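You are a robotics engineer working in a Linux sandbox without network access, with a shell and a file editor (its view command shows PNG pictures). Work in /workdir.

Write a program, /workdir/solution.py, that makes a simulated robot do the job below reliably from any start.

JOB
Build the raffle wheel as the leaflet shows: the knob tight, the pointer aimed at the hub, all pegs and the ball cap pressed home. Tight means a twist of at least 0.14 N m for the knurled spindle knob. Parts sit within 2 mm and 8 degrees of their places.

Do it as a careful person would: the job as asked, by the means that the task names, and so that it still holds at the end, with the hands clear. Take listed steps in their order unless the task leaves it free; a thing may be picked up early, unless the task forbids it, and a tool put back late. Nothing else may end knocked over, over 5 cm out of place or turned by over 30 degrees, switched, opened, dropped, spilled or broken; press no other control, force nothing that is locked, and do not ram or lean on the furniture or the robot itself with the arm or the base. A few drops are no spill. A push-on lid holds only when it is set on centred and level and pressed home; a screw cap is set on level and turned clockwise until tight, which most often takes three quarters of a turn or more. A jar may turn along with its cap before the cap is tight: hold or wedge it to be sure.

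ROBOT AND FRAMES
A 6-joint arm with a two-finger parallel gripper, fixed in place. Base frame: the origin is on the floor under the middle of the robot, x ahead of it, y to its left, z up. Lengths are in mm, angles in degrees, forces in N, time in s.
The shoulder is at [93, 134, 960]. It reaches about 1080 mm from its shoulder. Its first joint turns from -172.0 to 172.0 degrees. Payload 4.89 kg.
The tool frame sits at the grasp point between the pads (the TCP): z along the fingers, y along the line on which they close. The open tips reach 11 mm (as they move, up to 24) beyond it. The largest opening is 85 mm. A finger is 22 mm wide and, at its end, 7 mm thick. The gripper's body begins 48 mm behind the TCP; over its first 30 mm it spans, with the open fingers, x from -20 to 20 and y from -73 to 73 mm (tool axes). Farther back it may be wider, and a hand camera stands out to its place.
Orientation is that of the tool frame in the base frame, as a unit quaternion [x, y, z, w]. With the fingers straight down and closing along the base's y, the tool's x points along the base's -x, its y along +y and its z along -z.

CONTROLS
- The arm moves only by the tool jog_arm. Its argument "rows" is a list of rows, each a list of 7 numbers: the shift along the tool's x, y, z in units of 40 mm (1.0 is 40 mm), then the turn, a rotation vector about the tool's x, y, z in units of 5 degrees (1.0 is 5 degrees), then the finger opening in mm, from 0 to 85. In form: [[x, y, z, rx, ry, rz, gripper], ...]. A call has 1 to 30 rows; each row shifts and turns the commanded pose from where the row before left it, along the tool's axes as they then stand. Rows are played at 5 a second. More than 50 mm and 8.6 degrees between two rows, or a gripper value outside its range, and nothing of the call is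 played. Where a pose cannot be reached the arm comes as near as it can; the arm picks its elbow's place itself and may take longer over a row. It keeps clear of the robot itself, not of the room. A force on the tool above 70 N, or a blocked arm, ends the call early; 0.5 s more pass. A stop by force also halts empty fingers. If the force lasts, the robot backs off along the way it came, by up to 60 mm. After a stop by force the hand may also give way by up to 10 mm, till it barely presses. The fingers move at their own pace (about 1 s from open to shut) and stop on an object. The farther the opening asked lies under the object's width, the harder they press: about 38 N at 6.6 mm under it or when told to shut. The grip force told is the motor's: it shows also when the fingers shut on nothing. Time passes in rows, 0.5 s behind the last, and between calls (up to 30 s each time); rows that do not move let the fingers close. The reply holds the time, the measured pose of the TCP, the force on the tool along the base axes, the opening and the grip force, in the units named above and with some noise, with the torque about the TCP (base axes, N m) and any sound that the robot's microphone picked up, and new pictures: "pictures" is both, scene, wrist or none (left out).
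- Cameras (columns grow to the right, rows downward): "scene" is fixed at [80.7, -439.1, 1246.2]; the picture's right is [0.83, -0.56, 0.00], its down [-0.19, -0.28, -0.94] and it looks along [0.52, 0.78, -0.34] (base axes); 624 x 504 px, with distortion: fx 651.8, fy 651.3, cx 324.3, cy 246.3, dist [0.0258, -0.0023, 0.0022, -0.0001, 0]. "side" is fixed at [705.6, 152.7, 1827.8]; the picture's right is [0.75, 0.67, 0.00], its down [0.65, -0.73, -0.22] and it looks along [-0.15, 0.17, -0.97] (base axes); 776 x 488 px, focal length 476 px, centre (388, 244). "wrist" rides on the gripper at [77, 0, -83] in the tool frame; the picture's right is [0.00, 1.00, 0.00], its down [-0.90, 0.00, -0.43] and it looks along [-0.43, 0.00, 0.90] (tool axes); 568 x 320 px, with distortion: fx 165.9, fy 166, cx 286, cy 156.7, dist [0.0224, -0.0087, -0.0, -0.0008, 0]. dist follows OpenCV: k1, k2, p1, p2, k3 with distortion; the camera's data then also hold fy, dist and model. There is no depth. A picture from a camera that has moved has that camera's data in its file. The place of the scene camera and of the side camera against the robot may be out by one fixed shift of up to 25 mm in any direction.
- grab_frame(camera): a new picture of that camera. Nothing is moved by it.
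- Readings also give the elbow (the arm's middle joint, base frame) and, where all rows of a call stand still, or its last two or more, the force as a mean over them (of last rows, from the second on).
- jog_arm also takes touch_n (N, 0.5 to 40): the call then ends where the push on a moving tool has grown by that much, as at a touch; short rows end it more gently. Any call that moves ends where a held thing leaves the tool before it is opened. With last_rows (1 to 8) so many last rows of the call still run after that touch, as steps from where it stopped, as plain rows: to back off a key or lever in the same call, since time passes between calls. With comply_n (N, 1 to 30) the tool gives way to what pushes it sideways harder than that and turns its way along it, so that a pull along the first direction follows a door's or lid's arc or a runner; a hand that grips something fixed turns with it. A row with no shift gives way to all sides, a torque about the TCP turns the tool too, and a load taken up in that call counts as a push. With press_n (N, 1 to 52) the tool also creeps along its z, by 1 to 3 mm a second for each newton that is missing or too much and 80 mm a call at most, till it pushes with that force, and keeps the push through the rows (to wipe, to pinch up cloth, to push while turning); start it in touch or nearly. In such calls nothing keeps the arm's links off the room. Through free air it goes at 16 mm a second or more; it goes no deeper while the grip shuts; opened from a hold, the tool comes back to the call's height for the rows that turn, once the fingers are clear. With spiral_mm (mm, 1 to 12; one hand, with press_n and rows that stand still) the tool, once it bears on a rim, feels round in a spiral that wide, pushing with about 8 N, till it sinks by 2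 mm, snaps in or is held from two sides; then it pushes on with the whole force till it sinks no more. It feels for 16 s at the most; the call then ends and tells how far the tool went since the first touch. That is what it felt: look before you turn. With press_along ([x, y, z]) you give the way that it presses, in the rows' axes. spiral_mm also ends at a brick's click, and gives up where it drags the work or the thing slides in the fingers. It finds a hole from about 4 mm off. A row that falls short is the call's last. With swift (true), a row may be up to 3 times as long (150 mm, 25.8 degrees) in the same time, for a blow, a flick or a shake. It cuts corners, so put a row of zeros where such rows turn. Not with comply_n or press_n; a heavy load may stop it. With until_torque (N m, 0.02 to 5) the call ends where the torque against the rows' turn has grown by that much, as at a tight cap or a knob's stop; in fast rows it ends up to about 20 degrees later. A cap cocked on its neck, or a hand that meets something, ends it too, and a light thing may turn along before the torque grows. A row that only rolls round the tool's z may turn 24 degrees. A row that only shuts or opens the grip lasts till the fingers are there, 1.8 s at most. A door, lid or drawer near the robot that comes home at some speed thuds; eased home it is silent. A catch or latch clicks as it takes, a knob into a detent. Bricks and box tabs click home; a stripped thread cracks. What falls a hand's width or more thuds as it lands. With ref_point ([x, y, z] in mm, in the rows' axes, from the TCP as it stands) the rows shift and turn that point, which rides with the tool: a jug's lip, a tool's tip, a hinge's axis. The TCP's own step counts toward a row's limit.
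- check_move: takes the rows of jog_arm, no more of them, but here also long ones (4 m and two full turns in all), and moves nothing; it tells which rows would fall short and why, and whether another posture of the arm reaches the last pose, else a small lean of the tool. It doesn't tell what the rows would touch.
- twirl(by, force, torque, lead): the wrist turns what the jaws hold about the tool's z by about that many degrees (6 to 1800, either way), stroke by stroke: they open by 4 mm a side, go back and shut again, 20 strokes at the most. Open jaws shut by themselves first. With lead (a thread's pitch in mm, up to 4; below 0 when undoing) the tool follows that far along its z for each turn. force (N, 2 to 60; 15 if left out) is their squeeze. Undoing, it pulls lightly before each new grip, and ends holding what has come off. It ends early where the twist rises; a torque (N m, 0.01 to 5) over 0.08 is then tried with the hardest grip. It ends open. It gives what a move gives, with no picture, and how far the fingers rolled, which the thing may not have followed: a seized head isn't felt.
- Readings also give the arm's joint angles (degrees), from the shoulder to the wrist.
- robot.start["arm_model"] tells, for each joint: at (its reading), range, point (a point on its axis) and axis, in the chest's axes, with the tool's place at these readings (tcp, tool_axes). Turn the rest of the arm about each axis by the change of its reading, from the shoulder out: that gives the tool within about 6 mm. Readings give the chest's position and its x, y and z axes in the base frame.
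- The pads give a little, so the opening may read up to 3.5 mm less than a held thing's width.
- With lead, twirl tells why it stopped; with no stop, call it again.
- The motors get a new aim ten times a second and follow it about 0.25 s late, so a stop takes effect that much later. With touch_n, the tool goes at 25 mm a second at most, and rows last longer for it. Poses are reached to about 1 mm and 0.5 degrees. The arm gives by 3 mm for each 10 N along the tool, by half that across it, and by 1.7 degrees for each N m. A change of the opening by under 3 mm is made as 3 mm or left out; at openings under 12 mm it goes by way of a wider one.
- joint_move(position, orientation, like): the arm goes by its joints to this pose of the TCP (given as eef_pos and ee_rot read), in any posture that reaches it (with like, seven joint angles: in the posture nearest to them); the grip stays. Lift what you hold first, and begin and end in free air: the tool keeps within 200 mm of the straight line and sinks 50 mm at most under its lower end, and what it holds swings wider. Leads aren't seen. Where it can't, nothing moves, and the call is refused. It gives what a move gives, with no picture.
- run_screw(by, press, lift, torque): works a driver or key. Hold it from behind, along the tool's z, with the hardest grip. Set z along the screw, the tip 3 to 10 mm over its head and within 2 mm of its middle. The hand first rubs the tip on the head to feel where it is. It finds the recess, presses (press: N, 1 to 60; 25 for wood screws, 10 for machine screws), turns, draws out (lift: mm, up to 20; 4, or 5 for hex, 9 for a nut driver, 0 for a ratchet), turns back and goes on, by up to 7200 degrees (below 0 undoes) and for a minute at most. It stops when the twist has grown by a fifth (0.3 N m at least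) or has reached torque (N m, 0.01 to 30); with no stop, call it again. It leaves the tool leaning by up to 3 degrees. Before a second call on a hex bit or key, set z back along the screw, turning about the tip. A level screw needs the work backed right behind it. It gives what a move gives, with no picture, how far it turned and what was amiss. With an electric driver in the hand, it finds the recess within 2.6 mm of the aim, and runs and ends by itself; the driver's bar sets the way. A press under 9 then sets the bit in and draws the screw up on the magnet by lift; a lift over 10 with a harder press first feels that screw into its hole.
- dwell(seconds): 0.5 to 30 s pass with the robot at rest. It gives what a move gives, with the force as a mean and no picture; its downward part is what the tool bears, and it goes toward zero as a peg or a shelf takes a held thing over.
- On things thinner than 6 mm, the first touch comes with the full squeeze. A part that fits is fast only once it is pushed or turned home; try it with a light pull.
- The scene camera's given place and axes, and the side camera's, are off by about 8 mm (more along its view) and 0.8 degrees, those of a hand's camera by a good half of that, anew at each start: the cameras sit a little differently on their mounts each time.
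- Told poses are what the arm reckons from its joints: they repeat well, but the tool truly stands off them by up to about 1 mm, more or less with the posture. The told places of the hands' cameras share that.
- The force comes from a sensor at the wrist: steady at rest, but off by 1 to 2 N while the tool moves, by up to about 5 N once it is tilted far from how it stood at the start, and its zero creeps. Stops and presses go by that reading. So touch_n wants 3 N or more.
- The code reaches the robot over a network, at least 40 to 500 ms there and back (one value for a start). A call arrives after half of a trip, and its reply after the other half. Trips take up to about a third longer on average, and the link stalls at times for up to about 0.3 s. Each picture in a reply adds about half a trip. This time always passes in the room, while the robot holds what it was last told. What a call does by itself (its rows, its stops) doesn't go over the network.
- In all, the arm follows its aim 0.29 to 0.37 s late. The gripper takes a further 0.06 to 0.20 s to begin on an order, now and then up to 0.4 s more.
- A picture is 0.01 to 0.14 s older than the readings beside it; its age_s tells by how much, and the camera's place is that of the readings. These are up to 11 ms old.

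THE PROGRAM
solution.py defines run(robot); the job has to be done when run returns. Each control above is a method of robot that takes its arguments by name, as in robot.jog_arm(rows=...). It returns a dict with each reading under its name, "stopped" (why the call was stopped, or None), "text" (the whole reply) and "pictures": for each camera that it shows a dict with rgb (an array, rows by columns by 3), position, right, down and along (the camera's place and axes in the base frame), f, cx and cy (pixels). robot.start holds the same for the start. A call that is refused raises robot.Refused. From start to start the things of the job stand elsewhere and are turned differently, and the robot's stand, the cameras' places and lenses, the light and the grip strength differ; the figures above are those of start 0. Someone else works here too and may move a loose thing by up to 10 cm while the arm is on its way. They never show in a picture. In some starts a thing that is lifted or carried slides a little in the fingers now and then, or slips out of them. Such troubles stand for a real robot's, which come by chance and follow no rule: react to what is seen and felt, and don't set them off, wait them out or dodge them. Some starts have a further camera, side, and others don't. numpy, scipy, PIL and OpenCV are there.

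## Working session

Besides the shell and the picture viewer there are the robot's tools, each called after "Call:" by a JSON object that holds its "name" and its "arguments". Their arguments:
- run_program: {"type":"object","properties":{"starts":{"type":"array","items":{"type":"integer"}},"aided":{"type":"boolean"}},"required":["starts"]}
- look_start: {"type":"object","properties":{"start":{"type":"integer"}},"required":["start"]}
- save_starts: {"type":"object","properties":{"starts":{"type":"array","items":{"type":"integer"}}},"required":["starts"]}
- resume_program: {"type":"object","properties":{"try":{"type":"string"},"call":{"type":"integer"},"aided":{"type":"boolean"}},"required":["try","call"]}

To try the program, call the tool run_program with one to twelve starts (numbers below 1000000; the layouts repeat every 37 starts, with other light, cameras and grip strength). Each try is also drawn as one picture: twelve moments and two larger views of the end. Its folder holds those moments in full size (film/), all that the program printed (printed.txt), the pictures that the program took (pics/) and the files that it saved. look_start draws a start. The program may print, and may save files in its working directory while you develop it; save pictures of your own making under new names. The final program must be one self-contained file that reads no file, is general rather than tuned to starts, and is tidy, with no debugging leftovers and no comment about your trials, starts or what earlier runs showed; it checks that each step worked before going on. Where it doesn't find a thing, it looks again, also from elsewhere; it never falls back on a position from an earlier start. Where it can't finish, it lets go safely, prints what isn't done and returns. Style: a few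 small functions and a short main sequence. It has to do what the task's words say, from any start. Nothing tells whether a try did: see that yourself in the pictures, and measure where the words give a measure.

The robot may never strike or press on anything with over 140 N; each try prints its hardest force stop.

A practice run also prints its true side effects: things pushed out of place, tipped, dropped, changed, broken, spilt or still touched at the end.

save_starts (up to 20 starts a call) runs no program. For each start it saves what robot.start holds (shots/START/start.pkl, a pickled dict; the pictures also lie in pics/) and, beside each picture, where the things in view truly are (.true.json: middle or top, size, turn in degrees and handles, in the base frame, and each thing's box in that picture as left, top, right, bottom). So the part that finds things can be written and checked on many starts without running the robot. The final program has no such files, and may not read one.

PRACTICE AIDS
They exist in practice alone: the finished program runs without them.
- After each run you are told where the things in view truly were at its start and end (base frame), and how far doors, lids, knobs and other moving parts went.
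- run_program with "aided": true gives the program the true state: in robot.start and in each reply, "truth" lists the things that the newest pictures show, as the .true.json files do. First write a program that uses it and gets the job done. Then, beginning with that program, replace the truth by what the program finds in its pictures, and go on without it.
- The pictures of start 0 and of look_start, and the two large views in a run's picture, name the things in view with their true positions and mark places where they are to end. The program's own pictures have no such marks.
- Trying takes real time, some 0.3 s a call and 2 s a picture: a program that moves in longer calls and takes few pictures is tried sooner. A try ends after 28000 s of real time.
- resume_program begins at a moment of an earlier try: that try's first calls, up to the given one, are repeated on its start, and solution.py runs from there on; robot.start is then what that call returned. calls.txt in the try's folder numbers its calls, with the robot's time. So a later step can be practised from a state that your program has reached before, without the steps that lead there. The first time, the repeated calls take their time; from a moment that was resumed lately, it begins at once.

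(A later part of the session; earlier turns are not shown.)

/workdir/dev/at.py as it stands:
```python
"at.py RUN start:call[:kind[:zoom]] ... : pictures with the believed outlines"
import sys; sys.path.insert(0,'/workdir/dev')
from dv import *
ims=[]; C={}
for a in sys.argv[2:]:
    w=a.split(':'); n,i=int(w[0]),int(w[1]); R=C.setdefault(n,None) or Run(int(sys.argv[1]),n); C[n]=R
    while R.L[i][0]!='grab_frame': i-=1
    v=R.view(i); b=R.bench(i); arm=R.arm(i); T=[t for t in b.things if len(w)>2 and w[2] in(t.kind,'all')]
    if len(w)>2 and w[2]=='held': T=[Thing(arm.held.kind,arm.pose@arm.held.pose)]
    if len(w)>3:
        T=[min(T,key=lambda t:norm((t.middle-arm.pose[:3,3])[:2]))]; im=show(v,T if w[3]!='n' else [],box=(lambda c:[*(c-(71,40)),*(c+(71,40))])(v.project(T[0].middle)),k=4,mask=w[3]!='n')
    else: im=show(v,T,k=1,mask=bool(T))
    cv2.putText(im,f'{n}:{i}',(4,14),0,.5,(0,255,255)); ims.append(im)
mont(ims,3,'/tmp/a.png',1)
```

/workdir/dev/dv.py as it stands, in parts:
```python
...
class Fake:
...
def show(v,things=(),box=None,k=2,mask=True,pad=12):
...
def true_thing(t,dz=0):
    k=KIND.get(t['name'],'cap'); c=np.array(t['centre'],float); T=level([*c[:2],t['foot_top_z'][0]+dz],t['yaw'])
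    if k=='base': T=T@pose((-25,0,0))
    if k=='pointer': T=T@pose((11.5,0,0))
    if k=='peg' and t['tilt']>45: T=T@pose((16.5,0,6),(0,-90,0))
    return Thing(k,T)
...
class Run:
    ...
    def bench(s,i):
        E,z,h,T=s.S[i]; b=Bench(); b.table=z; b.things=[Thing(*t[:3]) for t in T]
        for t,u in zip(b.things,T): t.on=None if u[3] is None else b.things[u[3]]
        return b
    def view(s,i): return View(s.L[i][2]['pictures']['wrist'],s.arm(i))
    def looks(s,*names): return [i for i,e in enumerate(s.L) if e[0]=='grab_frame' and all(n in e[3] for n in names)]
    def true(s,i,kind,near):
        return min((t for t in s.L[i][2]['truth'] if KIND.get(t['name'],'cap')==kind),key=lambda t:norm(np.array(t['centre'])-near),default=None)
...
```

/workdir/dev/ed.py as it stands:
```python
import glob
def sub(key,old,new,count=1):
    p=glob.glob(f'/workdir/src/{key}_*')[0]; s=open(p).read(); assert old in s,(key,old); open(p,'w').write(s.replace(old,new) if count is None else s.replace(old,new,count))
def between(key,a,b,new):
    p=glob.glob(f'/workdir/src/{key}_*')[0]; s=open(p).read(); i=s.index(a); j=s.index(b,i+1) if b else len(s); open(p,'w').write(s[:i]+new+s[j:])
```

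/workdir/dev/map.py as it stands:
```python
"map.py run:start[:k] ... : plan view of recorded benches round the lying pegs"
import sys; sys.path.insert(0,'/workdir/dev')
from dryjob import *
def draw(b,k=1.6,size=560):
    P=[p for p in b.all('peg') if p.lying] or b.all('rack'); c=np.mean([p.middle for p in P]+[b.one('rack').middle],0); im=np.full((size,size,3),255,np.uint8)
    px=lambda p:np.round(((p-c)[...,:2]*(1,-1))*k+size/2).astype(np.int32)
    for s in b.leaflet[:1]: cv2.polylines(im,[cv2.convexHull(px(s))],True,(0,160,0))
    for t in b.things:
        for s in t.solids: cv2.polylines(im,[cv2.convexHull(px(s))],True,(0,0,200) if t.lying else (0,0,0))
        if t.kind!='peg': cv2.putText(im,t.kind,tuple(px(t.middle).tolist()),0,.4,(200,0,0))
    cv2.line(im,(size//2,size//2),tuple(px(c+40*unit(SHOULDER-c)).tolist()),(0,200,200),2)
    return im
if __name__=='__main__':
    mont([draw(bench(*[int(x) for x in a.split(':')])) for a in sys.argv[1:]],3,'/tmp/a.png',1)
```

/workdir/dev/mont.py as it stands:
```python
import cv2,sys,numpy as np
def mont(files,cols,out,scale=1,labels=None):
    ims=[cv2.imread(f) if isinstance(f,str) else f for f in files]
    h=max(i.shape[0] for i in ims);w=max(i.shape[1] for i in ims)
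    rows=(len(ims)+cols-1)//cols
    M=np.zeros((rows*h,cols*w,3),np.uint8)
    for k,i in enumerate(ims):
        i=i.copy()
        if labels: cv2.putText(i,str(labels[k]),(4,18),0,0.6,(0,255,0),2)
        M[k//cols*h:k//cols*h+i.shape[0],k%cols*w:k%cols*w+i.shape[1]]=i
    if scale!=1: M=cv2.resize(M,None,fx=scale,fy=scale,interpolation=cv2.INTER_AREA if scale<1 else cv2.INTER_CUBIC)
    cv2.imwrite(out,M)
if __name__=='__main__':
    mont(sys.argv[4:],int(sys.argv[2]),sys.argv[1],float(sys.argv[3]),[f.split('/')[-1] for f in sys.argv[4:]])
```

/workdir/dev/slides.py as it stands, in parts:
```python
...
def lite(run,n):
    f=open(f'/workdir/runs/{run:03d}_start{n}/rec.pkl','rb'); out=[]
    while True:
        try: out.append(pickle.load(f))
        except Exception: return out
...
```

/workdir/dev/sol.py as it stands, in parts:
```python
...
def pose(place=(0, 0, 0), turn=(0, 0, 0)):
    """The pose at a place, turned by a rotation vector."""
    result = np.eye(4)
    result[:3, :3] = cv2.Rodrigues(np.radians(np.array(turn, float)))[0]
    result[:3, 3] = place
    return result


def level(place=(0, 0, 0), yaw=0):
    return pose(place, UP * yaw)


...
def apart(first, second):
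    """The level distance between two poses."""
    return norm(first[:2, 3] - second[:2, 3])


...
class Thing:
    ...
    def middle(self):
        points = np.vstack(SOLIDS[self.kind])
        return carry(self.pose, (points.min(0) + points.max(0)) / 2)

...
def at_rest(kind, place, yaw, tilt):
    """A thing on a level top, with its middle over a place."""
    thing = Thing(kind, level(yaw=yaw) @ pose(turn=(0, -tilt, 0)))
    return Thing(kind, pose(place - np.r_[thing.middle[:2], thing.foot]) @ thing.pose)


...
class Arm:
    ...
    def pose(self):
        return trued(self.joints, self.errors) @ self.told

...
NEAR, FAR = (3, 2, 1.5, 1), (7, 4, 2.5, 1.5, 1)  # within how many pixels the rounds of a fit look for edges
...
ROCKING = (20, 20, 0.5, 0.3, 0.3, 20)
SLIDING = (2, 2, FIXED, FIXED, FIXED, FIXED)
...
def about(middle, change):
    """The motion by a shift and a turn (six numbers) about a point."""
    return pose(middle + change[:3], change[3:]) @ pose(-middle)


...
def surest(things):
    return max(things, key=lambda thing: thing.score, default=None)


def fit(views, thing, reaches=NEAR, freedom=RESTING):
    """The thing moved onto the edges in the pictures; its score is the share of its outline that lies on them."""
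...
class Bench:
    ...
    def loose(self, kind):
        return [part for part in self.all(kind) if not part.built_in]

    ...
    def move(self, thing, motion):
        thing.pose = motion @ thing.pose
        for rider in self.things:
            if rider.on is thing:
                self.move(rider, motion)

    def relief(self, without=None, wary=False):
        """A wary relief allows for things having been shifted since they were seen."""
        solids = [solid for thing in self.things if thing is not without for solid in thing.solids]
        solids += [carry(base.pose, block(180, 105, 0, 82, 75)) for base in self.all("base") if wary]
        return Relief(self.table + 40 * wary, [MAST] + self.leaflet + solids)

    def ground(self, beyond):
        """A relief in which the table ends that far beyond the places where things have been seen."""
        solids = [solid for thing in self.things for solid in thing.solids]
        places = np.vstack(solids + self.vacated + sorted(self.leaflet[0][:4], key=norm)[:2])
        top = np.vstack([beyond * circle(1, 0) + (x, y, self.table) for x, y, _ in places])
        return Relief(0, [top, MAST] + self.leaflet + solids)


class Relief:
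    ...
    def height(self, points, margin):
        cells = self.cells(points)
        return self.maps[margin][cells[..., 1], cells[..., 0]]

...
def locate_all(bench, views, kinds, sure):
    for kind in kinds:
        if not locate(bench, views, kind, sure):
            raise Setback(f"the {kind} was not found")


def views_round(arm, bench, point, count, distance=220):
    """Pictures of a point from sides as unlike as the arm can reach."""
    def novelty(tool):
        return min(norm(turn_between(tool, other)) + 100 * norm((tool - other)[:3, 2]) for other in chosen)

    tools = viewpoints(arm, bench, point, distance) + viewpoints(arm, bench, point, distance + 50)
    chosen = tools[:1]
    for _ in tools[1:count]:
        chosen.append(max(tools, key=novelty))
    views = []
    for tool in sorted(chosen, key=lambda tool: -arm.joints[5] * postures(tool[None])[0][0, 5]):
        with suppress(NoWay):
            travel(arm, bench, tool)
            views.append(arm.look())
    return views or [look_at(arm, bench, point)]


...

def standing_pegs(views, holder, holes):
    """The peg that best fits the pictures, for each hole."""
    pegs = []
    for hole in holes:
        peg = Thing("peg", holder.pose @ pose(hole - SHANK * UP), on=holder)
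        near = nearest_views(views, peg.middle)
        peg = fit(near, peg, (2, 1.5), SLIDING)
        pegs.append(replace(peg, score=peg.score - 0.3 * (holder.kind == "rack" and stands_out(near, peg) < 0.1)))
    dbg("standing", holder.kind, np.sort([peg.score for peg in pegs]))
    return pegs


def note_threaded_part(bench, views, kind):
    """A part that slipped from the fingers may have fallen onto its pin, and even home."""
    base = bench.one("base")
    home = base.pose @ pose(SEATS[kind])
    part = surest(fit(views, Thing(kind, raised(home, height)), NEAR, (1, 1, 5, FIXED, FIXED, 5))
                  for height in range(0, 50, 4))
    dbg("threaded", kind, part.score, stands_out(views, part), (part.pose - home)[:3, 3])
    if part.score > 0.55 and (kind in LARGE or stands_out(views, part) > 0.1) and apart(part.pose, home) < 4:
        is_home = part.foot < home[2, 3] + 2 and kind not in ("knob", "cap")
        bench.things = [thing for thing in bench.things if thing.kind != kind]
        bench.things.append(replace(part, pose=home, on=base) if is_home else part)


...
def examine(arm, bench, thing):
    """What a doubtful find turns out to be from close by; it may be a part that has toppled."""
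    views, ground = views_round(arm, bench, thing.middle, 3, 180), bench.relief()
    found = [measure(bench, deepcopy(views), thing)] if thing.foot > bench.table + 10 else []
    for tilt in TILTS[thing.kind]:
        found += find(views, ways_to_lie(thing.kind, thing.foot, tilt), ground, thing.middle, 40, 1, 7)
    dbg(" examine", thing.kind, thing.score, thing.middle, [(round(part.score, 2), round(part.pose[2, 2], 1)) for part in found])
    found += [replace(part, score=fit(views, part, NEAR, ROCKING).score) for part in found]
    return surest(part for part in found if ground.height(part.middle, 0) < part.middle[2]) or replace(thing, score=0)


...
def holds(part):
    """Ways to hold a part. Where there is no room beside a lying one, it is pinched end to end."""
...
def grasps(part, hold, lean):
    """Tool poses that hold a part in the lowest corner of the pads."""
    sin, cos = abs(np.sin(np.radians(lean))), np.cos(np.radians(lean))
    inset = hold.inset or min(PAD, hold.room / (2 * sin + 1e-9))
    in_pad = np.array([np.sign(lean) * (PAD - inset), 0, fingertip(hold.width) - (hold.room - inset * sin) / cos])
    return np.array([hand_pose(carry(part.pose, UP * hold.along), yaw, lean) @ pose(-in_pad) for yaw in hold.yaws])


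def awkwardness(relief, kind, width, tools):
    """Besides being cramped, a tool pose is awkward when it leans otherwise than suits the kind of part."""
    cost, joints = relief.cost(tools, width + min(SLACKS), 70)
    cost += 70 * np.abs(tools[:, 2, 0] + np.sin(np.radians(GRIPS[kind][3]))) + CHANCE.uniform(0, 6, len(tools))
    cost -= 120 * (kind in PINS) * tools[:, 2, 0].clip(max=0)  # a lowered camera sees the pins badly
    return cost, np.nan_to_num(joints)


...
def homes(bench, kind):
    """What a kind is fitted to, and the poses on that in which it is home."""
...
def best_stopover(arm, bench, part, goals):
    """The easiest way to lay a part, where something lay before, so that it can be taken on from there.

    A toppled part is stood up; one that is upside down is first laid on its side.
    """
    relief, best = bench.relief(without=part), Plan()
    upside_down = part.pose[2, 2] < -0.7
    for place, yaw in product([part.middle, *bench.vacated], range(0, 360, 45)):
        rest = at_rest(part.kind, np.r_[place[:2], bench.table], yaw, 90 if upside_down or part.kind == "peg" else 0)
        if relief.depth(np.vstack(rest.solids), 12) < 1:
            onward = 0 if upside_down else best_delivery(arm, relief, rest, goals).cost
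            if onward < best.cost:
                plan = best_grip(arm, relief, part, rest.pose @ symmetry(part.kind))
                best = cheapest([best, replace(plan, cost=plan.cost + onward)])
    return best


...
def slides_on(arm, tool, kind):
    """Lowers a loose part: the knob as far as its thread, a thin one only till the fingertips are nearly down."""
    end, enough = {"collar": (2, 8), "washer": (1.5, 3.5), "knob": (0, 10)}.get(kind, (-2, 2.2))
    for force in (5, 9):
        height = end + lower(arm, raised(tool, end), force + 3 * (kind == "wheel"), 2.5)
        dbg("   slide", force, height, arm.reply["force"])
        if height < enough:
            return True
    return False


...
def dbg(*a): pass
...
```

```bash
cd /workdir && cat > /tmp/m2.py <<'E'
import sys; sys.path.insert(0,'/workdir/dev')
from map import *
from slides import lite
b=bench(34,321,5); L=lite(34,321)
from dv import Fake
arm=Arm(Fake(L[1074][2] if 'eef_pos' in L[1074][2] else L[1073][2]))
p=b.loose('pillar')[0]; print(p.pose,p.upright)
for t in b.things: print(t.kind,t.middle.round(),t.on and t.on.kind,round(t.score,2))
h,seats=homes(b,'pillar'); rel=b.relief(without=p)
for hold in holds(p):
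    for lean in hold.leans:
        tools=grasps(p,hold,lean); c=awkwardness(rel,'pillar',hold.width,tools)[0]
        print(lean,c,awkwardness(rel,'pillar',hold.width,h.pose@seats@inv(p.pose)@tools[0])[0])
for i in list(range(160,176))+list(range(285,325))+list(range(413,419)):
    r=L[i][2]
    if 'eef_pos' in r and ('lower' in L[i][3] or L[i][0]=='twirl'): print(i,r['eef_pos'],r['force'],[(t['name'][-6:],t['centre'],t['tilt']) for t in r.get('truth') or [] if 'knob' in t['name'] or 'washer' in t['name']])
E
python /tmp/m2.py
```

```text
[[  0.9   -0.43   0.   820.4 ]
 [  0.43   0.9   -0.   503.26]
 [ -0.     0.     1.   750.19]
 [  0.     0.     0.     1.  ]] True
base [349. 439. 790.] None 0.78
rack [641. 505. 758.] None 0.72
collar [374. 439. 776.] base 0.0
wheel [325. 440. 799.] base 0.0
washer [374. 439. 815.] base 0.0
knob [374. 439. 828.] base 0.0
peg [421. 419. 802.] wheel 0.86
peg [419. 469. 802.] wheel 0.71
peg [346. 535. 801.] wheel 0.73
peg [398. 373. 803.] wheel 0.66
peg [305. 345. 803.] wheel 0.65
peg [356. 346. 803.] wheel 0.61
peg [229. 460. 801.] wheel 0.62
peg [295. 533. 801.] wheel 0.66
peg [259. 367. 802.] wheel 0.63
peg [232. 411. 802.] wheel 0.59
peg [253. 506. 801.] wheel 0.51
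peg [391. 513. 801.] wheel 0.5
pointer [655. 365. 755.] None 0.8
pillar [820. 503. 765.] None 0.72
cap [794. 370. 762.] None 0.71
-55 [  inf   inf   inf 72.11] [inf inf inf inf]
-45 [  inf   inf   inf 59.24] [inf inf inf inf]
-30 [  inf   inf   inf 47.36] [inf inf inf inf]
-15 [  inf   inf   inf 40.32] [inf inf inf inf]
0 [45.08 48.6    inf 46.13] [inf inf inf inf]
15 [58.71 79.63   inf   inf] [inf inf inf inf]
30 [101.6  122.02    inf    inf] [inf inf inf inf]
45 [143.15 161.06    inf    inf] [inf inf inf inf]
55 [inf inf inf inf] [inf inf inf inf]
160 [703.1, 279.2, 783.5] [0.7, -0.7, 0.0] [('washer', [325.0, 440.0, 815.0], 0), ('e knob', [704.0, 278.0, 760.0], 0)]
161 [704.5, 279.4, 778.1] [0.5, 0.3, 0.1] [('washer', [325.0, 440.0, 815.0], 0), ('e knob', [704.0, 278.0, 760.0], 0)]
173 [325.6, 440.1, 856.4] [-1.9, 0.6, -1.6] [('washer', [325.0, 440.0, 815.0], 0), ('e knob', [325.0, 440.0, 838.0], 5)]
174 [325.6, 438.0, 854.9] [0.0, -0.2, 0.3] [('washer', [326.0, 440.0, 815.0], 0), ('e knob', [295.0, 403.0, 803.0], 180)]
286 [325.8, 440.8, 857.5] [0.5, -0.8, 0.0] [('washer', [326.0, 440.0, 815.0], 0), ('e knob', [326.0, 440.0, 840.0], 180)]
287 [325.9, 440.5, 857.5] [0.7, -0.8, 0.1] [('washer', [326.0, 440.0, 815.0], 0), ('e knob', [326.0, 440.0, 840.0], 180)]
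298 [326.4, 440.6, 857.4] [0.7, 0.7, 0.4] [('washer', [326.0, 440.0, 815.0], 0), ('e knob', [326.0, 440.0, 840.0], 180)]
299 [326.2, 440.4, 857.4] [0.2, 0.4, 1.1] [('washer', [326.0, 440.0, 815.0], 0), ('e knob', [326.0, 440.0, 840.0], 180)]
310 [327.5, 440.3, 857.2] [0.4, 0.2, -0.5] [('washer', [326.0, 440.0, 815.0], 0), ('e knob', [327.0, 440.0, 840.0], 180)]
311 [327.4, 440.3, 857.1] [0.0, 0.3, 0.3] [('washer', [326.0, 440.0, 815.0], 0), ('e knob', [327.0, 440.0, 840.0], 179)]
322 [325.7, 441.0, 857.0] [0.5, 1.0, -0.5] [('washer', [326.0, 440.0, 815.0], 0), ('e knob', [326.0, 440.0, 840.0], 179)]
323 [326.4, 439.5, 855.5] [-0.5, 0.0, -0.9] [('washer', [326.0, 440.0, 815.0], 0), ('e knob', [315.0, 402.0, 803.0], 0)]
417 [326.9, 439.9, 854.2] [-0.2, 0.3, -0.9] [('washer', [326.0, 440.0, 815.0], 0), ('e knob', [325.0, 439.0, 838.0], 0)]
418 [325.5, 439.6, 855.3] [0.1, 0.6, 0.0] [('washer', [326.0, 440.0, 815.0], 0), ('e knob', [326.0, 439.0, 834.0], 0)]
```

```bash
cd /workdir && grep -n "\] base \[\|examine knob\|\] wheel \[0" runs/034_start321/dbg.txt | cut -c1-200 | head -30; sed -n 1,99p src/b_kit.py
```

```text
1:[2 5] base [0.78]
3:[18 20] base [0.73]
4:[18 20] wheel [0.78]
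5:[34 54] wheel [0.72]
7:[51 76] base [0.66]
8:[57 89] base [0.56 0.56]
9:[57 89] wheel [0.74]
79:[192 333] base [0.63]
80:[198 346] base [0.52 0.53]
82:[198 346] wheel [0.63]
92:[226 407]  examine knob 0.35 [667.98 359.64 763.57] [(0.35, 0.0)]
93:[232 420]  examine knob 0.31 [832.03 513.17 760.19] []
94:[238 434]  examine knob 0.31 [784.19 143.91 765.16] []
102:[268 526]  examine knob 0.56 [295.2  402.49 805.47] [(0.57, 0.7), (0.68, 1.0), (0.59, 0.7), (0.5, -0.0), (0.67, -1.0)]
140:[341 663] base [0.62]
141:[347 676] base [0.54 0.53]
143:[347 676] wheel [0.63]
153:[375 745]  examine knob 0.41 [666.74 358.98 763.57] [(0.38, 0.7), (0.32, 0.0)]
154:[381 761]  examine knob 0.34 [828.64 510.19 760.19] []
160:[399 835]  examine knob 0.69 [314.66 402.35 802.08] [(0.76, 1.0), (0.77, 1.0), (0.63, 0.7), (0.53, 0.0), (0.48, -1.0)]
508:[863 1684] base [0.69]
509:[869 1697] base [0.52 0.52]
510:[869 1697] wheel [0.17 0.65 0.18 0.13 0.19]
581:[991 1897] base [0.6]
582:[997 1910] base [0.5 0.5]
584:[997 1910] wheel [0.63]
599:[1047 2008] base [0.6]
600:[1053 2019] base [0.52 0.51]
602:[1053 2019] wheel [0.64]
616:[1098 2113] base [0.68]
# ---------------------------------------------------------------- the kit

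# A thing's frame lies at its foot, on its bore, with z up as it is built in. The base's x runs from spindle to post.
BASE_TOP, DISC_TOP, POST_X, SHANK = 20.4, 11.5, 150, 9
WHEEL_HOLES = np.array([carry(level(yaw=15 + 30 * k), (98, 0, DISC_TOP)) for k in range(12)])
RACK_HOLES = np.array([(x, y, 15) for x in (-69, -23, 23, 69) for y in (-46, 0, 46)], float)
ORDER = ["collar", "wheel", "washer", "knob"] + 12 * ["peg"] + ["pillar", "pointer", "cap"]
SEATS = {"collar": (0, 0, 20.4), "wheel": (0, 0, 30.4), "washer": (0, 0, 62.4), "knob": (0, 0, 68),
         "pillar": (POST_X, 0, 20.4), "pointer": (POST_X, 0, 50.4), "cap": (POST_X, 0, 60.4)}
PINS = {kind: "post" if x else "spindle" for kind, (x, _, _) in SEATS.items()}
SAG = {"peg": 4, "cap": 0}  # the parts that snap in, and how far their seat gives way under the push
SYMMETRY = {"pointer": 360, "pillar": 90, "wheel": 30}  # the other parts are round
TILTS = {  # at which a small part can come to rest, the usual one first; the least mistakable parts lead
    "collar": (0, 90), "pointer": (0,), "pillar": (0, 90), "knob": (0, 47, 90, 180),
    "washer": (0,), "cap": (0, 84, 180), "peg": (90,),
}
GRIPS = {  # how high on its axis a part is held, how far below that the fingers reach, its width, and the best lean
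    "collar": (7, 6, 32, 0), "wheel": (24, 10, 40, 0), "washer": (4, 3, 30, 0), "knob": (11.5, 7, 30, 0),
    "peg": (28, 14, 12, -35), "pillar": (21, 12, 26, -5), "pointer": (7, 6, 26, 0), "cap": (14, 8, 18, -20),
}

SOLIDS = {  # convex pieces
    "base": [block(155, 125, 0, BASE_TOP, 25), lathe((5, 20), (5, 67)), lathe((4, 67), (4, 79), (3, 80)),
             block(4.8, 4.8, 20, 60, POST_X), lathe((3.6, 60), (3.6, 68)) + (POST_X, 0, 0)],
    "rack": [block(88, 65, 0, 15)],
    "collar": [lathe((16, 0), (16, 10))],
    "wheel": [lathe((110, 0), (110, DISC_TOP)), lathe((20, DISC_TOP), (20, 32))],
    "washer": [lathe((15, 0), (15, 5))],
    "knob": [lathe((9, 0), (9, 6.5)), lathe((15, 6.5), (15, 16.5), (8, 19.2), (1, 20))],
    "peg": [lathe((2.2, 0), (3, 1), (3, SHANK)), lathe((6, SHANK), (6, 24), (5.6, 31.5), (4.3, 33))],
    "pillar": [block(13, 13, 0, 30)],
    "pointer": [block(13, 13, 0, 10), np.vstack([block(0, 9.5, 0, 10, -13), block(0, 3.5, 0, 10, -36)]),
                block(11.5, 1.2, 0, 10, -47.5)],
    "cap": [lathe((7.5, 0), (7.5, 9)),
            lathe(*[(9 * np.cos(a), 14 + 9 * np.sin(a)) for a in np.linspace(-0.6, 1.5, 9)])],
    "fingers": [np.array([(i * x, side * y, z) for i in (1, -1) for y in (43.3, 49.4)  # wide open, in the tool frame
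                          for x, z in ((9.3, 11), (11.4, 0), (11.4, -26))]) for side in (1, -1)],
    "spindle": [lathe((5, 66.5), (4.5, 68)), lathe((3.5, 68), (3.5, 80))],  # its bright top only
    "post": [block(4.8, 4.8, 59, 59.5, POST_X), lathe((3.6, 59.5), (3.6, 69)) + (POST_X, 0, 0)],
}
MARKS = {  # lines on upper faces
    "base": [],
    "rack": [circle(3.6, z, x, y) for x, y, z in RACK_HOLES],
    "collar": [circle(6, 10)],
    "wheel": [circle(2.75, z, x, y) for x, y, z in WHEEL_HOLES]
             + [hole * [(0.35, 0.35, 1), (0.94, 0.94, 1)] for hole in WHEEL_HOLES],
    "washer": [circle(5.4, 5)],
    "pillar": [square(5.5, 5.5, 30)],
    "pointer": [square(5.5, 5.5, 10)],
    "spindle": [circle(3.3, 80)],
    "post": [circle(3.5, 69, POST_X)],
}
UNDERSIDES = {"knob": [circle(9, 0), circle(4, 0)], "cap": [circle(3.8, 0)], "pillar": [square(5.5, 5.5, 0)]}


@dataclass(eq=False)
class Thing:
    kind: str
    pose: np.ndarray
    score: float = 0.0
    on: object = None  # the Thing that it is fitted to

    @property
    def solids(self):
        sunk = self.kind == "peg" and self.on is not None
        return [carry(self.pose, solid) for solid in SOLIDS[self.kind][sunk:]]

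    @property
    def upright(self):
        return self.pose[2, 2] > 0.9

    @property
    def lying(self):
        return abs(self.pose[2, 2]) < 0.7

    @property
    def built_in(self):
        return self.on is not None and self.on.kind != "rack"

    @property
    def foot(self):
        return np.vstack(self.solids)[:, 2].min()

    @property
    def middle(self):
        points = np.vstack(SOLIDS[self.kind])
        return carry(self.pose, (points.min(0) + points.max(0)) / 2)

    def over(self, place):
        """The same thing, slid level till its middle is over a place."""
        return Thing(self.kind, pose((place - self.middle) * (1, 1, 0)) @ self.pose)


def at_rest(kind, place, yaw, tilt):
    """A thing on a level top, with its middle over a place."""
    thing = Thing(kind, level(yaw=yaw) @ pose(turn=(0, -tilt, 0)))
    return Thing(kind, pose(place - np.r_[thing.middle[:2], thing.foot]) @ thing.pose)
```

```bash
cd /workdir && cat > dev/flip.py <<'E'
"flip.py part : margin of the base's true heading over the flipped one, at each survey"
import sys,re,os; sys.path.insert(0,'/workdir/dev')
from dv import *
sol.dbg=lambda *a:None
H=level((50,0,0),180)
def one(run,n):
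    R=Run(run,n); ci=[i for i in R.looks('survey','views_round') if R.L[i][3][R.L[i][3].index('survey')+1]=='views_round']
    out=[]
    for k in range(0,min(len(ci),12),3):
        I=ci[k:k+3]; V=[R.view(i) for i in I]; b=R.bench(I[-1]); t=R.true(I[0],'base',0) or R.true(I[1],'base',0)
        T=true_thing(t); T.pose[2,3]=b.table; T=fit(V,T,FAR); F=fit(V,Thing('base',T.pose@H),FAR)
        pins=[[fit(V,Thing(p,x.pose),NEAR,SLIDING).score for p in('spindle','post')] for x in (T,F)]
        out.append('%d: %.2f %+.3f pins %s'%(sum(t.built_in for t in b.things),T.score,T.score-F.score,np.array(pins).ravel()))
    print(run,n,' | '.join(out),flush=True)
L=[(34,n) for n in (321,317,316,320,322,323,324,325,326,327,328,329)]+[(33,n) for n in (301,312,313,309,304,318,319,314,315,306)]+[(32,n) for n in (300,302,303,305,307,308,310,311)]
for run,n in L[int(sys.argv[1])::2]: one(run,n)
E
export OMP_NUM_THREADS=1 OPENBLAS_NUM_THREADS=1; (timeout 560 python dev/flip.py 0 > /tmp/p0.txt 2>&1 & timeout 560 python dev/flip.py 1 > /tmp/p1.txt 2>&1; wait); cat /tmp/p0.txt /tmp/p1.txt
```

```text
34 321 0: 0.56 +0.107 pins [0.74 0.58 0.02 0.23] | 3: 0.52 +0.049 pins [0.75 0.66 0.19 0.11] | 3: 0.53 +0.069 pins [0.72 0.68 0.14 0.16] | 15: 0.52 -0.012 pins [0.35 0.74 0.18 0.05]
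34 316 0: 0.59 +0.124 pins [0.72 0.74 0.12 0.1 ]
34 322 0: 0.57 +0.111 pins [0.72 0.65 0.05 0.12]
34 324 0: 0.56 +0.115 pins [0.73 0.75 0.05 0.19] | 18: 0.52 +0.003 pins [0.57 0.56 0.28 0.02]
34 326 0: 0.56 +0.130 pins [0.7  0.73 0.1  0.1 ] | 4: 0.58 +0.053 pins [0.25 0.75 0.24 0.15] | 5: 0.52 +0.067 pins [0.27 0.79 0.22 0.09] | 15: 0.54 +0.063 pins [0.33 0.82 0.25 0.1 ]
34 328 0: 0.57 +0.123 pins [0.74 0.76 0.21 0.24] | 6: 0.63 +0.079 pins [0.47 0.78 0.29 0.18] | 14: 0.57 +0.073 pins [0.44 0.76 0.23 0.25]
33 301 0: 0.37 +0.081 pins [0.71 0.64 0.02 0.13] | 2: 0.34 +0.073 pins [0.71 0.74 0.09 0.11] | 2: 0.45 +0.072 pins [0.61 0.75 0.09 0.04] | 3: 0.29 -0.017 pins [0.46 0.72 0.16 0.1 ]
33 313 0: 0.52 +0.147 pins [0.71 0.78 0.06 0.16] | 0: 0.56 +0.096 pins [0.69 0.83 0.01 0.16]
33 304 0: 0.50 +0.073 pins [0.74 0.7  0.06 0.08] | 0: 0.57 +0.111 pins [0.67 0.75 0.   0.1 ] | 15: 0.51 +0.058 pins [0.38 0.71 0.1  0.12]
33 319 0: 0.57 +0.093 pins [0.72 0.77 0.12 0.2 ] | 5: 0.52 +0.046 pins [0.5  0.84 0.17 0.09]
33 315 0: 0.51 +0.160 pins [0.67 0.84 0.18 0.09] | 7: 0.53 +0.092 pins [0.27 0.74 0.21 0.06]
32 300 0: 0.62 +0.173 pins [0.77 0.81 0.03 0.1 ]
32 303 0: 0.70 +0.122 pins [0.72 0.79 0.13 0.2 ]
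32 307 0: 0.67 +0.122 pins [0.68 0.81 0.15 0.21]
32 310 0: 0.53 +0.070 pins [0.66 0.61 0.1  0.22]
34 317 0: 0.64 +0.120 pins [0.72 0.79 0.09 0.25] | 15: 0.55 +0.075 pins [0.36 0.69 0.19 0.32]
34 320 0: 0.52 +0.121 pins [0.76 0.67 0.1  0.06] | 6: 0.55 +0.064 pins [0.62 0.7  0.17 0.18] | 12: 0.50 +0.079 pins [0.57 0.67 0.17 0.23]
34 323 0: 0.63 +0.164 pins [0.77 0.81 0.09 0.1 ]
34 325 0: 0.58 +0.093 pins [0.7  0.81 0.12 0.04] | 15: 0.60 +0.075 pins [0.39 0.78 0.17 0.08]
34 327 0: 0.63 +0.128 pins [0.72 0.68 0.11 0.14]
34 329 0: 0.59 +0.131 pins [0.77 0.61 0.07 0.09] | 0: 0.57 +0.120 pins [0.75 0.64 0.08 0.1 ] | 0: 0.61 +0.128 pins [0.75 0.67 0.03 0.07] | 17: 0.52 +0.041 pins [0.55 0.76 0.12 0.18]
33 312 0: 0.58 +0.126 pins [0.66 0.79 0.05 0.28]
33 309 0: 0.63 +0.108 pins [0.74 0.71 0.13 0.12] | 5: 0.54 +0.071 pins [0.39 0.69 0.18 0.12] | 15: 0.58 +0.091 pins [0.38 0.77 0.21 0.08] | 15: 0.56 +0.065 pins [0.43 0.67 0.2  0.12]
33 318 0: 0.66 +0.104 pins [0.75 0.77 0.2  0.08] | 7: 0.55 +0.075 pins [0.44 0.79 0.19 0.15]
33 314 0: 0.65 +0.118 pins [0.74 0.76 0.17 0.11]
33 306 0: 0.61 +0.118 pins [0.69 0.81 0.09 0.16]
32 302 0: 0.63 +0.127 pins [0.76 0.72 0.01 0.16]
32 305 0: 0.67 +0.105 pins [0.72 0.77 0.2  0.2 ]
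32 308 0: 0.73 +0.130 pins [0.76 0.78 0.11 0.13]
32 311 0: 0.60 +0.116 pins [0.81 0.79 0.16 0.33]
```

```bash
cd /workdir && grep -h "examine \(knob\|cap\).*-1.0)" runs/0[23]*/dbg.txt | cut -c1-170 | awk '{print}' | python -c "
import sys,re
for l in sys.stdin:
    v=eval(l[l.index('[(',10):])
    if max(v)[0]>0.5: print(l.strip())
" | head -50; python dev/at.py 34 321:264:x 321:266:x 321:268:x >/dev/null; cat > /tmp/p.py <<'E'
import sys; sys.path.insert(0,'/workdir/dev')
from dv import *
R=Run(34,321); ims=[]
for I,c in (((264,266,268),(295,402.5,792)),((395,397,399),(314.6,402.2,792))):
    V=[R.view(i) for i in I]
    for tilt in (0,180):
        t=fit(V,at_rest('knob',np.array(c),0,tilt),FAR); r=fit(V,t,NEAR,ROCKING); print(tilt,t.score,r.score,t.middle,r.middle)
        ims+=[show(v,[t],box='a',k=220,pad=8) for v in V]
mont(ims,6,'/tmp/a.png',1)
E
python /tmp/p.py
```

```text
[141 257]  examine knob 0.79 [710.09 258.   765.53] [(0.42, 1.0), (0.56, 0.7), (0.9, -0.0), (0.37, -1.0)]
[158 287]  examine knob 0.7 [492.26 372.7  781.56] [(0.79, 1.0), (0.67, 0.7), (0.52, -0.0), (0.8, -1.0)]
[240 476]  examine knob 0.82 [771.25 258.91 766.12] [(0.39, 1.0), (0.46, 0.7), (0.89, -0.0), (0.35, -1.0)]
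[317 654]  examine knob 0.83 [798.03 285.91 766.12] [(0.42, 1.0), (0.51, 0.7), (0.83, -0.0), (0.4, -1.0)]
[378 673]  examine knob 0.88 [793.71 387.3  760.34] [(0.87, 1.0), (0.59, 0.7), (0.41, 0.0), (0.46, -1.0)]
[257 446]  examine knob 0.79 [ 164.2  -440.22  761.56] [(0.79, 1.0), (0.56, 0.7), (0.47, -0.0), (0.46, -1.0)]
[1531 2727]  examine cap 0.78 [ 647.72 -132.06  762.62] [(0.83, 1.0), (0.52, 0.1), (0.54, -1.0)]
[191 317]  examine knob 0.89 [645.86 305.77 761.08] [(0.95, 1.0), (0.62, 0.7), (0.5, 0.0), (0.57, -1.0)]
[195 358]  examine knob 0.88 [ 410.67 -225.03  761.74] [(0.49, 1.0), (0.49, 0.7), (0.42, -0.0), (0.74, -1.0)]
[257 505]  examine knob 0.87 [638.4  123.03 766.71] [(0.48, 1.0), (0.61, 0.7), (0.85, 0.0), (0.39, -1.0)]
[198 369]  examine knob 0.82 [666.04 -48.16 760.33] [(0, 1.0), (0.83, 1.0), (0.63, 0.7), (0.47, -0.0), (0.58, -1.0)]
[192 315]  examine knob 0.87 [580.58 228.83 760.26] [(0, 1.0), (0.91, 1.0), (0.74, 0.7), (0.61, 0.0), (0.57, -1.0)]
[84 161]  examine cap 0.58 [838.   339.45 761.89] [(0, 1.0), (0.88, 1.0), (0.44, 0.1), (0.52, -1.0)]
[1277 2616]  examine cap 0.61 [951.18 542.17 761.8 ] [(0, 1.0), (0.67, 1.0), (0.51, 0.1), (0.39, -1.0)]
[85 183]  examine knob 0.58 [662.61 347.15 760.32] [(0, 1.0), (0.86, 1.0), (0.61, 0.7), (0.46, 0.0), (0.45, -1.0)]
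[97 219]  examine cap 0.61 [885.49 367.1  761.81] [(0, 1.0), (0.67, 1.0), (0.42, 0.1), (0.48, -1.0)]
[805 1496]  examine cap 0.61 [836.47 386.65 762.6 ] [(0.97, 1.0), (0.53, 0.1), (0.48, -1.0)]
[99 195]  examine cap 0.59 [ 236.92 -363.85  763.05] [(0.79, 1.0), (0.44, 0.1), (0.45, -1.0)]
[96 188]  examine cap 0.62 [836.47 338.86 762.44] [(0.79, 1.0), (0.42, 0.1), (0.45, -1.0)]
[94 192]  examine cap 0.59 [904.64 395.12 762.15] [(0.8, 1.0), (0.49, 0.1), (0.52, -1.0)]
[99 200]  examine cap 0.54 [ 235.59 -365.97  765.03] [(0.68, 1.0), (0.45, 0.1), (0.41, -1.0)]
[211 423]  examine cap 0.61 [ 235.87 -366.2   765.03] [(0.63, 1.0), (0.5, 0.1), (0.5, -1.0)]
[267 540]  examine cap 0.54 [ 235.44 -366.36  765.03] [(0.58, 1.0), (0.51, 0.1), (0.53, -1.0)]
[90 184]  examine cap 0.59 [836.74 338.78 761.91] [(0.76, 1.0), (0.48, -1.0)]
[170 356]  examine knob 0.6 [708.96 258.73 760.43] [(0.78, 1.0), (0.53, 0.7), (0.41, -0.0), (0.53, -1.0)]
[135 286]  examine cap 0.61 [904.8  394.04 762.01] [(0.82, 1.0), (0.46, 0.1), (0.52, -1.0)]
[98 187]  examine knob 0.36 [ 443.52 -254.33  763.86] [(0.89, 1.0), (0.59, 0.7), (0.53, -0.0), (0.53, -1.0)]
[104 203]  examine cap 0.57 [ 508.97 -163.13  765.35] [(0.76, 1.0), (0.59, 0.1), (0.57, -1.0)]
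[264 500]  examine knob 0.75 [ 499.71 -296.12  767.25] [(0.78, 1.0), (0.58, 0.7), (0.46, 0.0), (0.44, -1.0)]
[1211 2558]  examine cap 0.57 [ 508.12 -164.22  765.35] [(0.88, 1.0), (0.52, 0.1), (0.55, -1.0)]
[1388 3001]  examine cap 0.52 [ 508.92 -163.72  765.35] [(0.85, 1.0), (0.49, 0.1), (0.55, -1.0)]
[1559 3423]  examine cap 0.53 [ 507.9  -164.26  765.35] [(0.84, 1.0), (0.53, 0.1), (0.59, -1.0)]
[98 184]  examine cap 0.55 [ 511.06 -166.19  762.1 ] [(0.91, 1.0), (0.54, 0.1), (0.51, -1.0)]
[268 526]  examine knob 0.56 [295.2  402.49 805.47] [(0.57, 0.7), (0.68, 1.0), (0.59, 0.7), (0.5, -0.0), (0.67, -1.0)]
[399 835]  examine knob 0.69 [314.66 402.35 802.08] [(0.76, 1.0), (0.77, 1.0), (0.63, 0.7), (0.53, 0.0), (0.48, -1.0)]
[897 1756]  examine cap 0.58 [793.48 370.03 761.68] [(0.77, 1.0), (0.43, 0.1), (0.46, -1.0)]
[1025 1971]  examine cap 0.62 [793.36 370.38 761.68] [(0.78, 1.0), (0.44, 0.1), (0.43, -1.0)]
[1182 2283]  examine cap 0.6 [793.73 369.1  761.68] [(0.81, 1.0), (0.45, -1.0)]
[1289 2499]  examine cap 0.62 [793.68 370.6  761.68] [(0.78, 1.0), (0.43, 0.1), (0.43, -1.0)]
[995 1534]  examine cap 0.76 [789.42  -9.06 758.97] [(0.52, 1.0), (0.76, 0.1), (0.47, -1.0)]
0 0.6799837980399912 0.6807320933956249 [295.08 402.87 802.  ] [295.11 402.7  801.67]
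180 0.6433820784868226 0.6693649416869658 [294.99 402.55 802.  ] [294.97 402.64 802.41]
0 0.7562177740502407 0.7481916180273327 [314.68 402.14 802.  ] [314.69 402.16 802.09]
180 0.40059392553780643 0.4704174147362637 [314.31 402.47 802.  ] [314.39 402.2  802.56]
```

View /tmp/a.png

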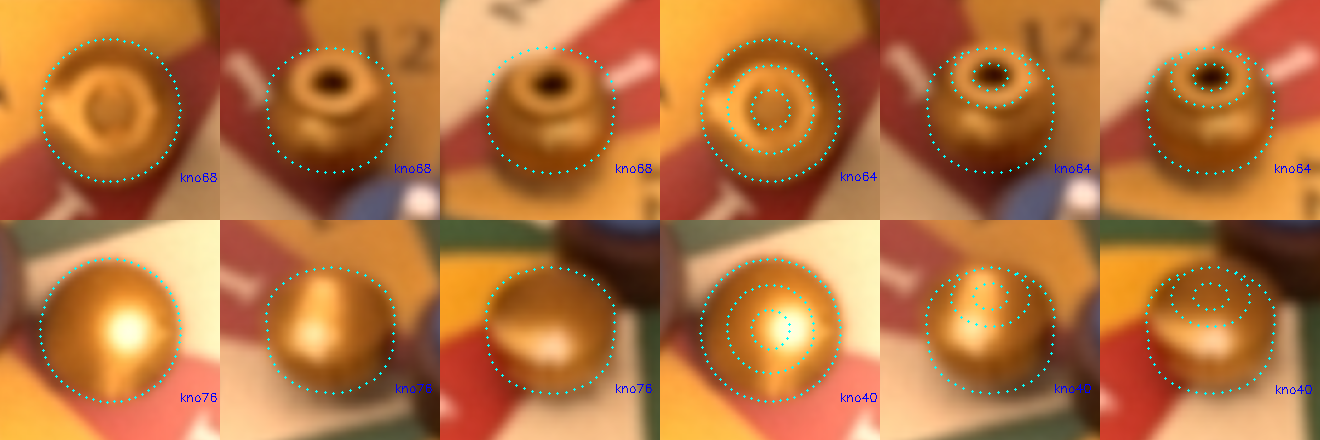

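```bash
cd /workdir && python - <<'E'
import sys; sys.path.insert(0,'dev')
from ed import *
sub('i','"knob": (0, 10)}','"knob": (0, 9.5)}')
sub('g','''    """What a doubtful find turns out to be from close by; it may be a part that has toppled."""
''','''    """What a doubtful find turns out to be from close by; it may be a part that has toppled."""
    def merit(part):  # the upright knob's outline also fits one that is upside down, but not the other way round
        return part.score + 0.1 * (part.kind == "knob" and part.upside_down)

''')
sub('g','''    return surest(part for part in found if ground.height(part.middle, 0) < part.middle[2]) or replace(thing, score=0)
''','''    found = [part for part in found if ground.height(part.middle, 0) < part.middle[2]]
    return max(found, key=merit, default=replace(thing, score=0))
''')
sub('b','''    @property
    def lying(self):''','''    @property
    def upside_down(self):
        return self.pose[2, 2] < -0.7

    @property
    def lying(self):''')
sub('h','''    upside_down = part.pose[2, 2] < -0.7
''','''    tilt = 90 if part.upside_down or part.kind == "peg" else 0
''')
sub('h','''yaw, 90 if upside_down or part.kind == "peg" else 0)''','''yaw, tilt)''')
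sub('h','''onward = 0 if upside_down else''','''onward = 0 if part.upside_down else''')
sub('g','''def standing_pegs(''','''def look_at_base(arm, bench):
    """Measures the base from close by and returns the pictures; only its pins tell its two ends apart."""
    def pins_seen(way):
        return sum(fit(views, Thing(pin, way), NEAR, SLIDING).score for pin in ("spindle", "post"))

    base = bench.one("base")
    views = views_round(arm, bench, base.middle, 3)
    locate_all(bench, views, ["base"], sure=0.25)
    ways = [about(base.middle, np.r_[0, 0, 0, 0, 0, turn]) @ base.pose for turn in (0, 180)]
    dbg("ends", [pins_seen(way) for way in ways])
    bench.move(base, max(ways, key=pins_seen) @ inv(base.pose))
    return views


def standing_pegs(''')
sub('g','''    base = bench.one("base")
    close = views_round(arm, bench, base.middle, 3)
    locate_all(bench, close, ["base"], sure=0.25)
''','''    base, close = bench.one("base"), look_at_base(arm, bench)
''')
E
grep -n " cal \| try \|pin \|SETBACK\|cost\|grip " runs/034_start329/dbg.txt | cut -c1-130 | awk '/collar|cal/{p=1} /wheel \[/{p=0} /pointer/{p=1} /cap \[/{p=0} p' | head -90
```

```text
6:[34 53] cal [ 2.35  0.05 -7.53 -0.26 -0.62  0.09 -0.01 -0.02  0.01 -0.03] 750.39 [0.71, 0.81, 0.81, 0.76, 0.76, 0.79, 0.75, 0.81
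24:[85 158] collar [ 544.04 -401.56  755.39] False cost 7.97
29:[92 170]   grip 31.9 [1.6, -0.9, 3.9] [ 0.08 -0.59 -0.59]
32:[96 176]   pin 0.56 [ 1.23 -0.3   0.  ] base 0.57 [ 0.33  0.1  -0.  ]
37:[104 188]    try 0.65 -0.8 False [-0.26 -0.13 45.07] [-1.1, -1.7, -0.7]
40:[108 192]   pin 0.58 [-1.38  0.73 -0.  ] base 0.58 [-0.04  0.56 -0.  ]
45:[116 204]    try -0.48 0.39 False [ 0.16 -0.73 44.77] [1.2, -3.1, -0.8]
48:[120 208]   pin 0.71 [ 0.75 -0.66 -0.  ] base 0.6 [ 1.21 -0.08 -0.  ]
53:[128 220]    try 0.65 -0.29 False [-0.61 -0.27 37.46] [-3.4, -1.1, -0.5]
56:[132 226]   pin 0.59 [0.56 0.33 0.  ] base 0.6 [ 0.32  0.49 -0.  ]
61:[140 237]    try -0.1 -0.87 False [-0.3  -0.88 44.67] [-1.0, -2.4, 1.0]
64:[144 242]   pin 0.63 [ 0.11  0.13 -0.  ] base 0.51 [-0.04 -0.07 -0.  ]
69:[152 253]    try 0.65 0.21 False [-0.25 -0.1  44.47] [0.3, -1.0, -0.2]
72:[156 258]   pin 0.63 [-0.28 -0.04 -0.  ] base 0.57 [-0.26  0.19 -0.  ]
77:[164 270]    try -0.68 -0.0 False [-1.47 -0.94 39.37] [-0.6, -2.8, 0.6]
81:[168 275]   pin 0.61 [-0.57 -0.59 -0.  ] base 0.6 [ 0.25 -0.08 -0.  ]
86:[176 286]    try 0.2 0.08 False [-0.05 -0.22 54.93] [1.1, -0.8, 0.9]
89:[180 290]   pin 0.53 [0.89 0.21 0.  ] base 0.55 [ 0.73  0.55 -0.  ]
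94:[188 301]    try -1.29 -0.43 False [-0.13 -0.25 53.55] [1.4, -1.1, 1.9]
97:[192 306]   pin 0.67 [ 0.04 -0.09 -0.  ] base 0.56 [-0.27  0.49 -0.  ]
102:[200 317]    try -0.08 0.52 False [ 0.54  0.06 53.64] [0.4, -1.0, 0.5]
105:[204 321]   pin 0.65 [-0.88  0.51 -0.  ] base 0.59 [-0.33  0.84 -0.  ]
110:[212 332]    try 1.59 0.64 False [-0.65 -0.5  48.84] [-1.3, -2.9, 1.7]
111:[213 334] SETBACK the collar did not go home
131:[273 457] collar [ 545.34 -401.04  755.39] False cost 9.46
136:[280 469]   grip 31.5 [0.1, 0.3, 5.4] [-0.    0.45 -1.13]
139:[284 475]   pin 0.67 [ 0.23 -0.87 -0.  ] base 0.66 [-1.15 -1.87 -0.  ]
140:[285 477] SETBACK stopped in row 3: the held thing left the tool; the commanded pose is now the measured one
164:[361 655] collar [ 670.49 -135.05  775.8 ] False cost 30.44
169:[369 670]   grip 30.8 [1.9, -1.1, 0.6] [-0.13 -0.39  0.57]
172:[373 675]   pin 0.72 [ 0.49 -1.49 -0.  ] base 0.65 [-1.21 -0.96 -0.  ]
177:[381 686]    try 0.01 0.39 False [ 0.53  0.23 46.66] [2.5, 1.4, 1.6]
180:[385 691]   pin 0.71 [0.08 0.7  0.  ] base 0.7 [-1.89  1.17 -0.  ]
185:[393 706]    try -0.88 -0.1 True [0.59 0.73 2.35] [3.6, 1.3, 1.2]
622:[992 1719] pointer [ 630.23 -373.12  755.39] False cost 39.72
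627:[999 1730]   grip 25.8 [2.3, 0.3, 2.8] [ 1.19 -0.22 -0.83]
631:[1003 1736]   pin 0.46 [ 0.1  0.9 -0. ] base 0.76 [0.74 0.27 0.  ]
636:[1011 1748]    try 0.47 0.81 False [ 0.64 -0.24 10.58] [3.3, -2.3, 2.2]
639:[1015 1752]   pin 0.67 [-0.42 -1.27  0.  ] base 0.77 [ 0.33 -0.42 -0.  ]
644:[1023 1764]    try -0.93 0.23 False [ 0.12 -0.59 11.26] [3.4, -0.5, 1.5]
647:[1027 1768]   pin 0.62 [ 0.12 -0.18 -0.  ] base 0.76 [ 0.84 -0.5  -0.  ]
652:[1035 1780]    try 0.36 -0.26 False [ 0.47 -0.18 11.26] [5.0, -0.3, 1.2]
655:[1039 1784]   pin 0.52 [-0.1   0.43  0.  ] base 0.77 [ 0.58  0.8  -0.  ]
660:[1047 1796]    try 0.3 -0.29 False [ 1.36 -0.54  2.66] [5.9, -0.6, 0.0]
663:[1051 1801]   pin 0.6 [-0.9   0.95 -0.  ] base 0.77 [-0.18  0.5  -0.  ]
668:[1059 1813]    try -0.27 -0.44 False [-0.28 -0.47 10.96] [3.1, -2.0, 1.5]
671:[1063 1817]   pin 0.55 [-0.24 -0.68 -0.  ] base 0.78 [ 0.32 -1.52 -0.  ]
676:[1071 1828]    try -0.65 0.71 False [ 0.39 -0.1  11.08] [3.7, 0.1, 1.5]
679:[1075 1833]   pin 0.5 [ 0.25 -0.26  0.  ] base 0.76 [ 0.85  0.31 -0.  ]
684:[1083 1844]    try 0.77 0.38 False [ 1.03 -0.15 11.29] [5.3, -0.8, 0.3]
687:[1087 1849]   pin 0.54 [-0.94  1.27  0.  ] base 0.77 [-0.59 -1.   -0.  ]
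692:[1095 1860]    try -0.81 -0.55 False [ 1.29 -0.7  11.25] [1.1, -3.0, 2.0]
695:[1099 1865]   pin 0.53 [-0.39 -0.48  0.  ] base 0.77 [ 0.57 -1.94 -0.  ]
700:[1107 1875]    try 0.49 -0.37 False [ 0.24 -0.4  21.08] [2.5, -0.1, 0.6]
703:[1111 1880]   pin 0.58 [ 0.24 -0.95  0.  ] base 0.79 [ 0.96 -1.19 -0.  ]
708:[1119 1890]    try 0.95 0.46 False [ 0.37  0.35 20.76] [3.0, -0.5, 1.0]
709:[1120 1891] SETBACK the pointer did not go home
723:[1164 1965] pointer [ 629.54 -375.23  755.39] False cost 46.71
728:[1171 1977]   grip 25.8 [1.9, 0.2, 2.9] [ 0.66  0.17 -1.14]
732:[1175 1983]   pin 0.52 [ 1.01  0.4  -0.  ] base 0.78 [1.97 0.75 0.  ]
737:[1183 1995]    try -0.08 0.16 False [ 0.86 -0.11  2.65] [5.5, 0.0, -0.4]
740:[1187 2000]   pin 0.52 [ 0.09  0.39 -0.  ] base 0.77 [ 0.77  0.44 -0.  ]
745:[1195 2011]    try 1.04 -0.11 False [ 0.22 -0.37 10.14] [2.4, -1.2, 1.3]
748:[1199 2016]   pin 0.52 [ 0.08  0.07 -0.  ] base 0.76 [ 0.9 -0.7 -0. ]
753:[1207 2028]    try -0.55 -0.06 False [-0.16 -1.12  2.53] [3.5, -3.0, 0.7]
756:[1211 2033]   pin 0.6 [ 0.51  0.8  -0.  ] base 0.78 [ 0.87 -2.08 -0.  ]
761:[1219 2044]    try 0.34 -1.08 False [ 0.1  -1.49  8.83] [1.4, -5.9, -2.6]
764:[1223 2049]   pin 0.61 [-0.65 -1.65 -0.  ] base 0.74 [ 0.07 -1.37 -0.  ]
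769:[1231 2061]    try 0.86 -0.21 False [ 1.03 -0.16  2.33] [5.7, 0.5, 0.7]
772:[1235 2066]   pin 0.54 [-0.24  0.24 -0.  ] base 0.78 [ 0.27 -0.51 -0.  ]
777:[1243 2078]    try 0.12 1.32 False [0.79 0.02 8.74] [5.0, -0.3, -1.7]
780:[1247 2082]   pin 0.47 [-0.05  1.69 -0.  ] base 0.77 [ 0.53  0.63 -0.  ]
785:[1255 2094]    try -1.16 0.89 False [ 0.42 -0.03 10.64] [0.6, -3.3, -0.1]
788:[1259 2098]   pin 0.59 [ 0.19 -1.95 -0.  ] base 0.78 [ 0.81 -2.59 -0.  ]
793:[1267 2110]    try -0.33 -0.67 False [ 0.13 -0.47  2.22] [0.5, -0.1, 1.6]
796:[1271 2115]   pin 0.67 [ 0.21  1.38 -0.  ] base 0.78 [ 0.66 -0.21 -0.  ]
801:[1279 2127]    try 0.35 1.41 True [ 0.92 -0.61  2.03] [3.7, -3.4, 6.2]
```

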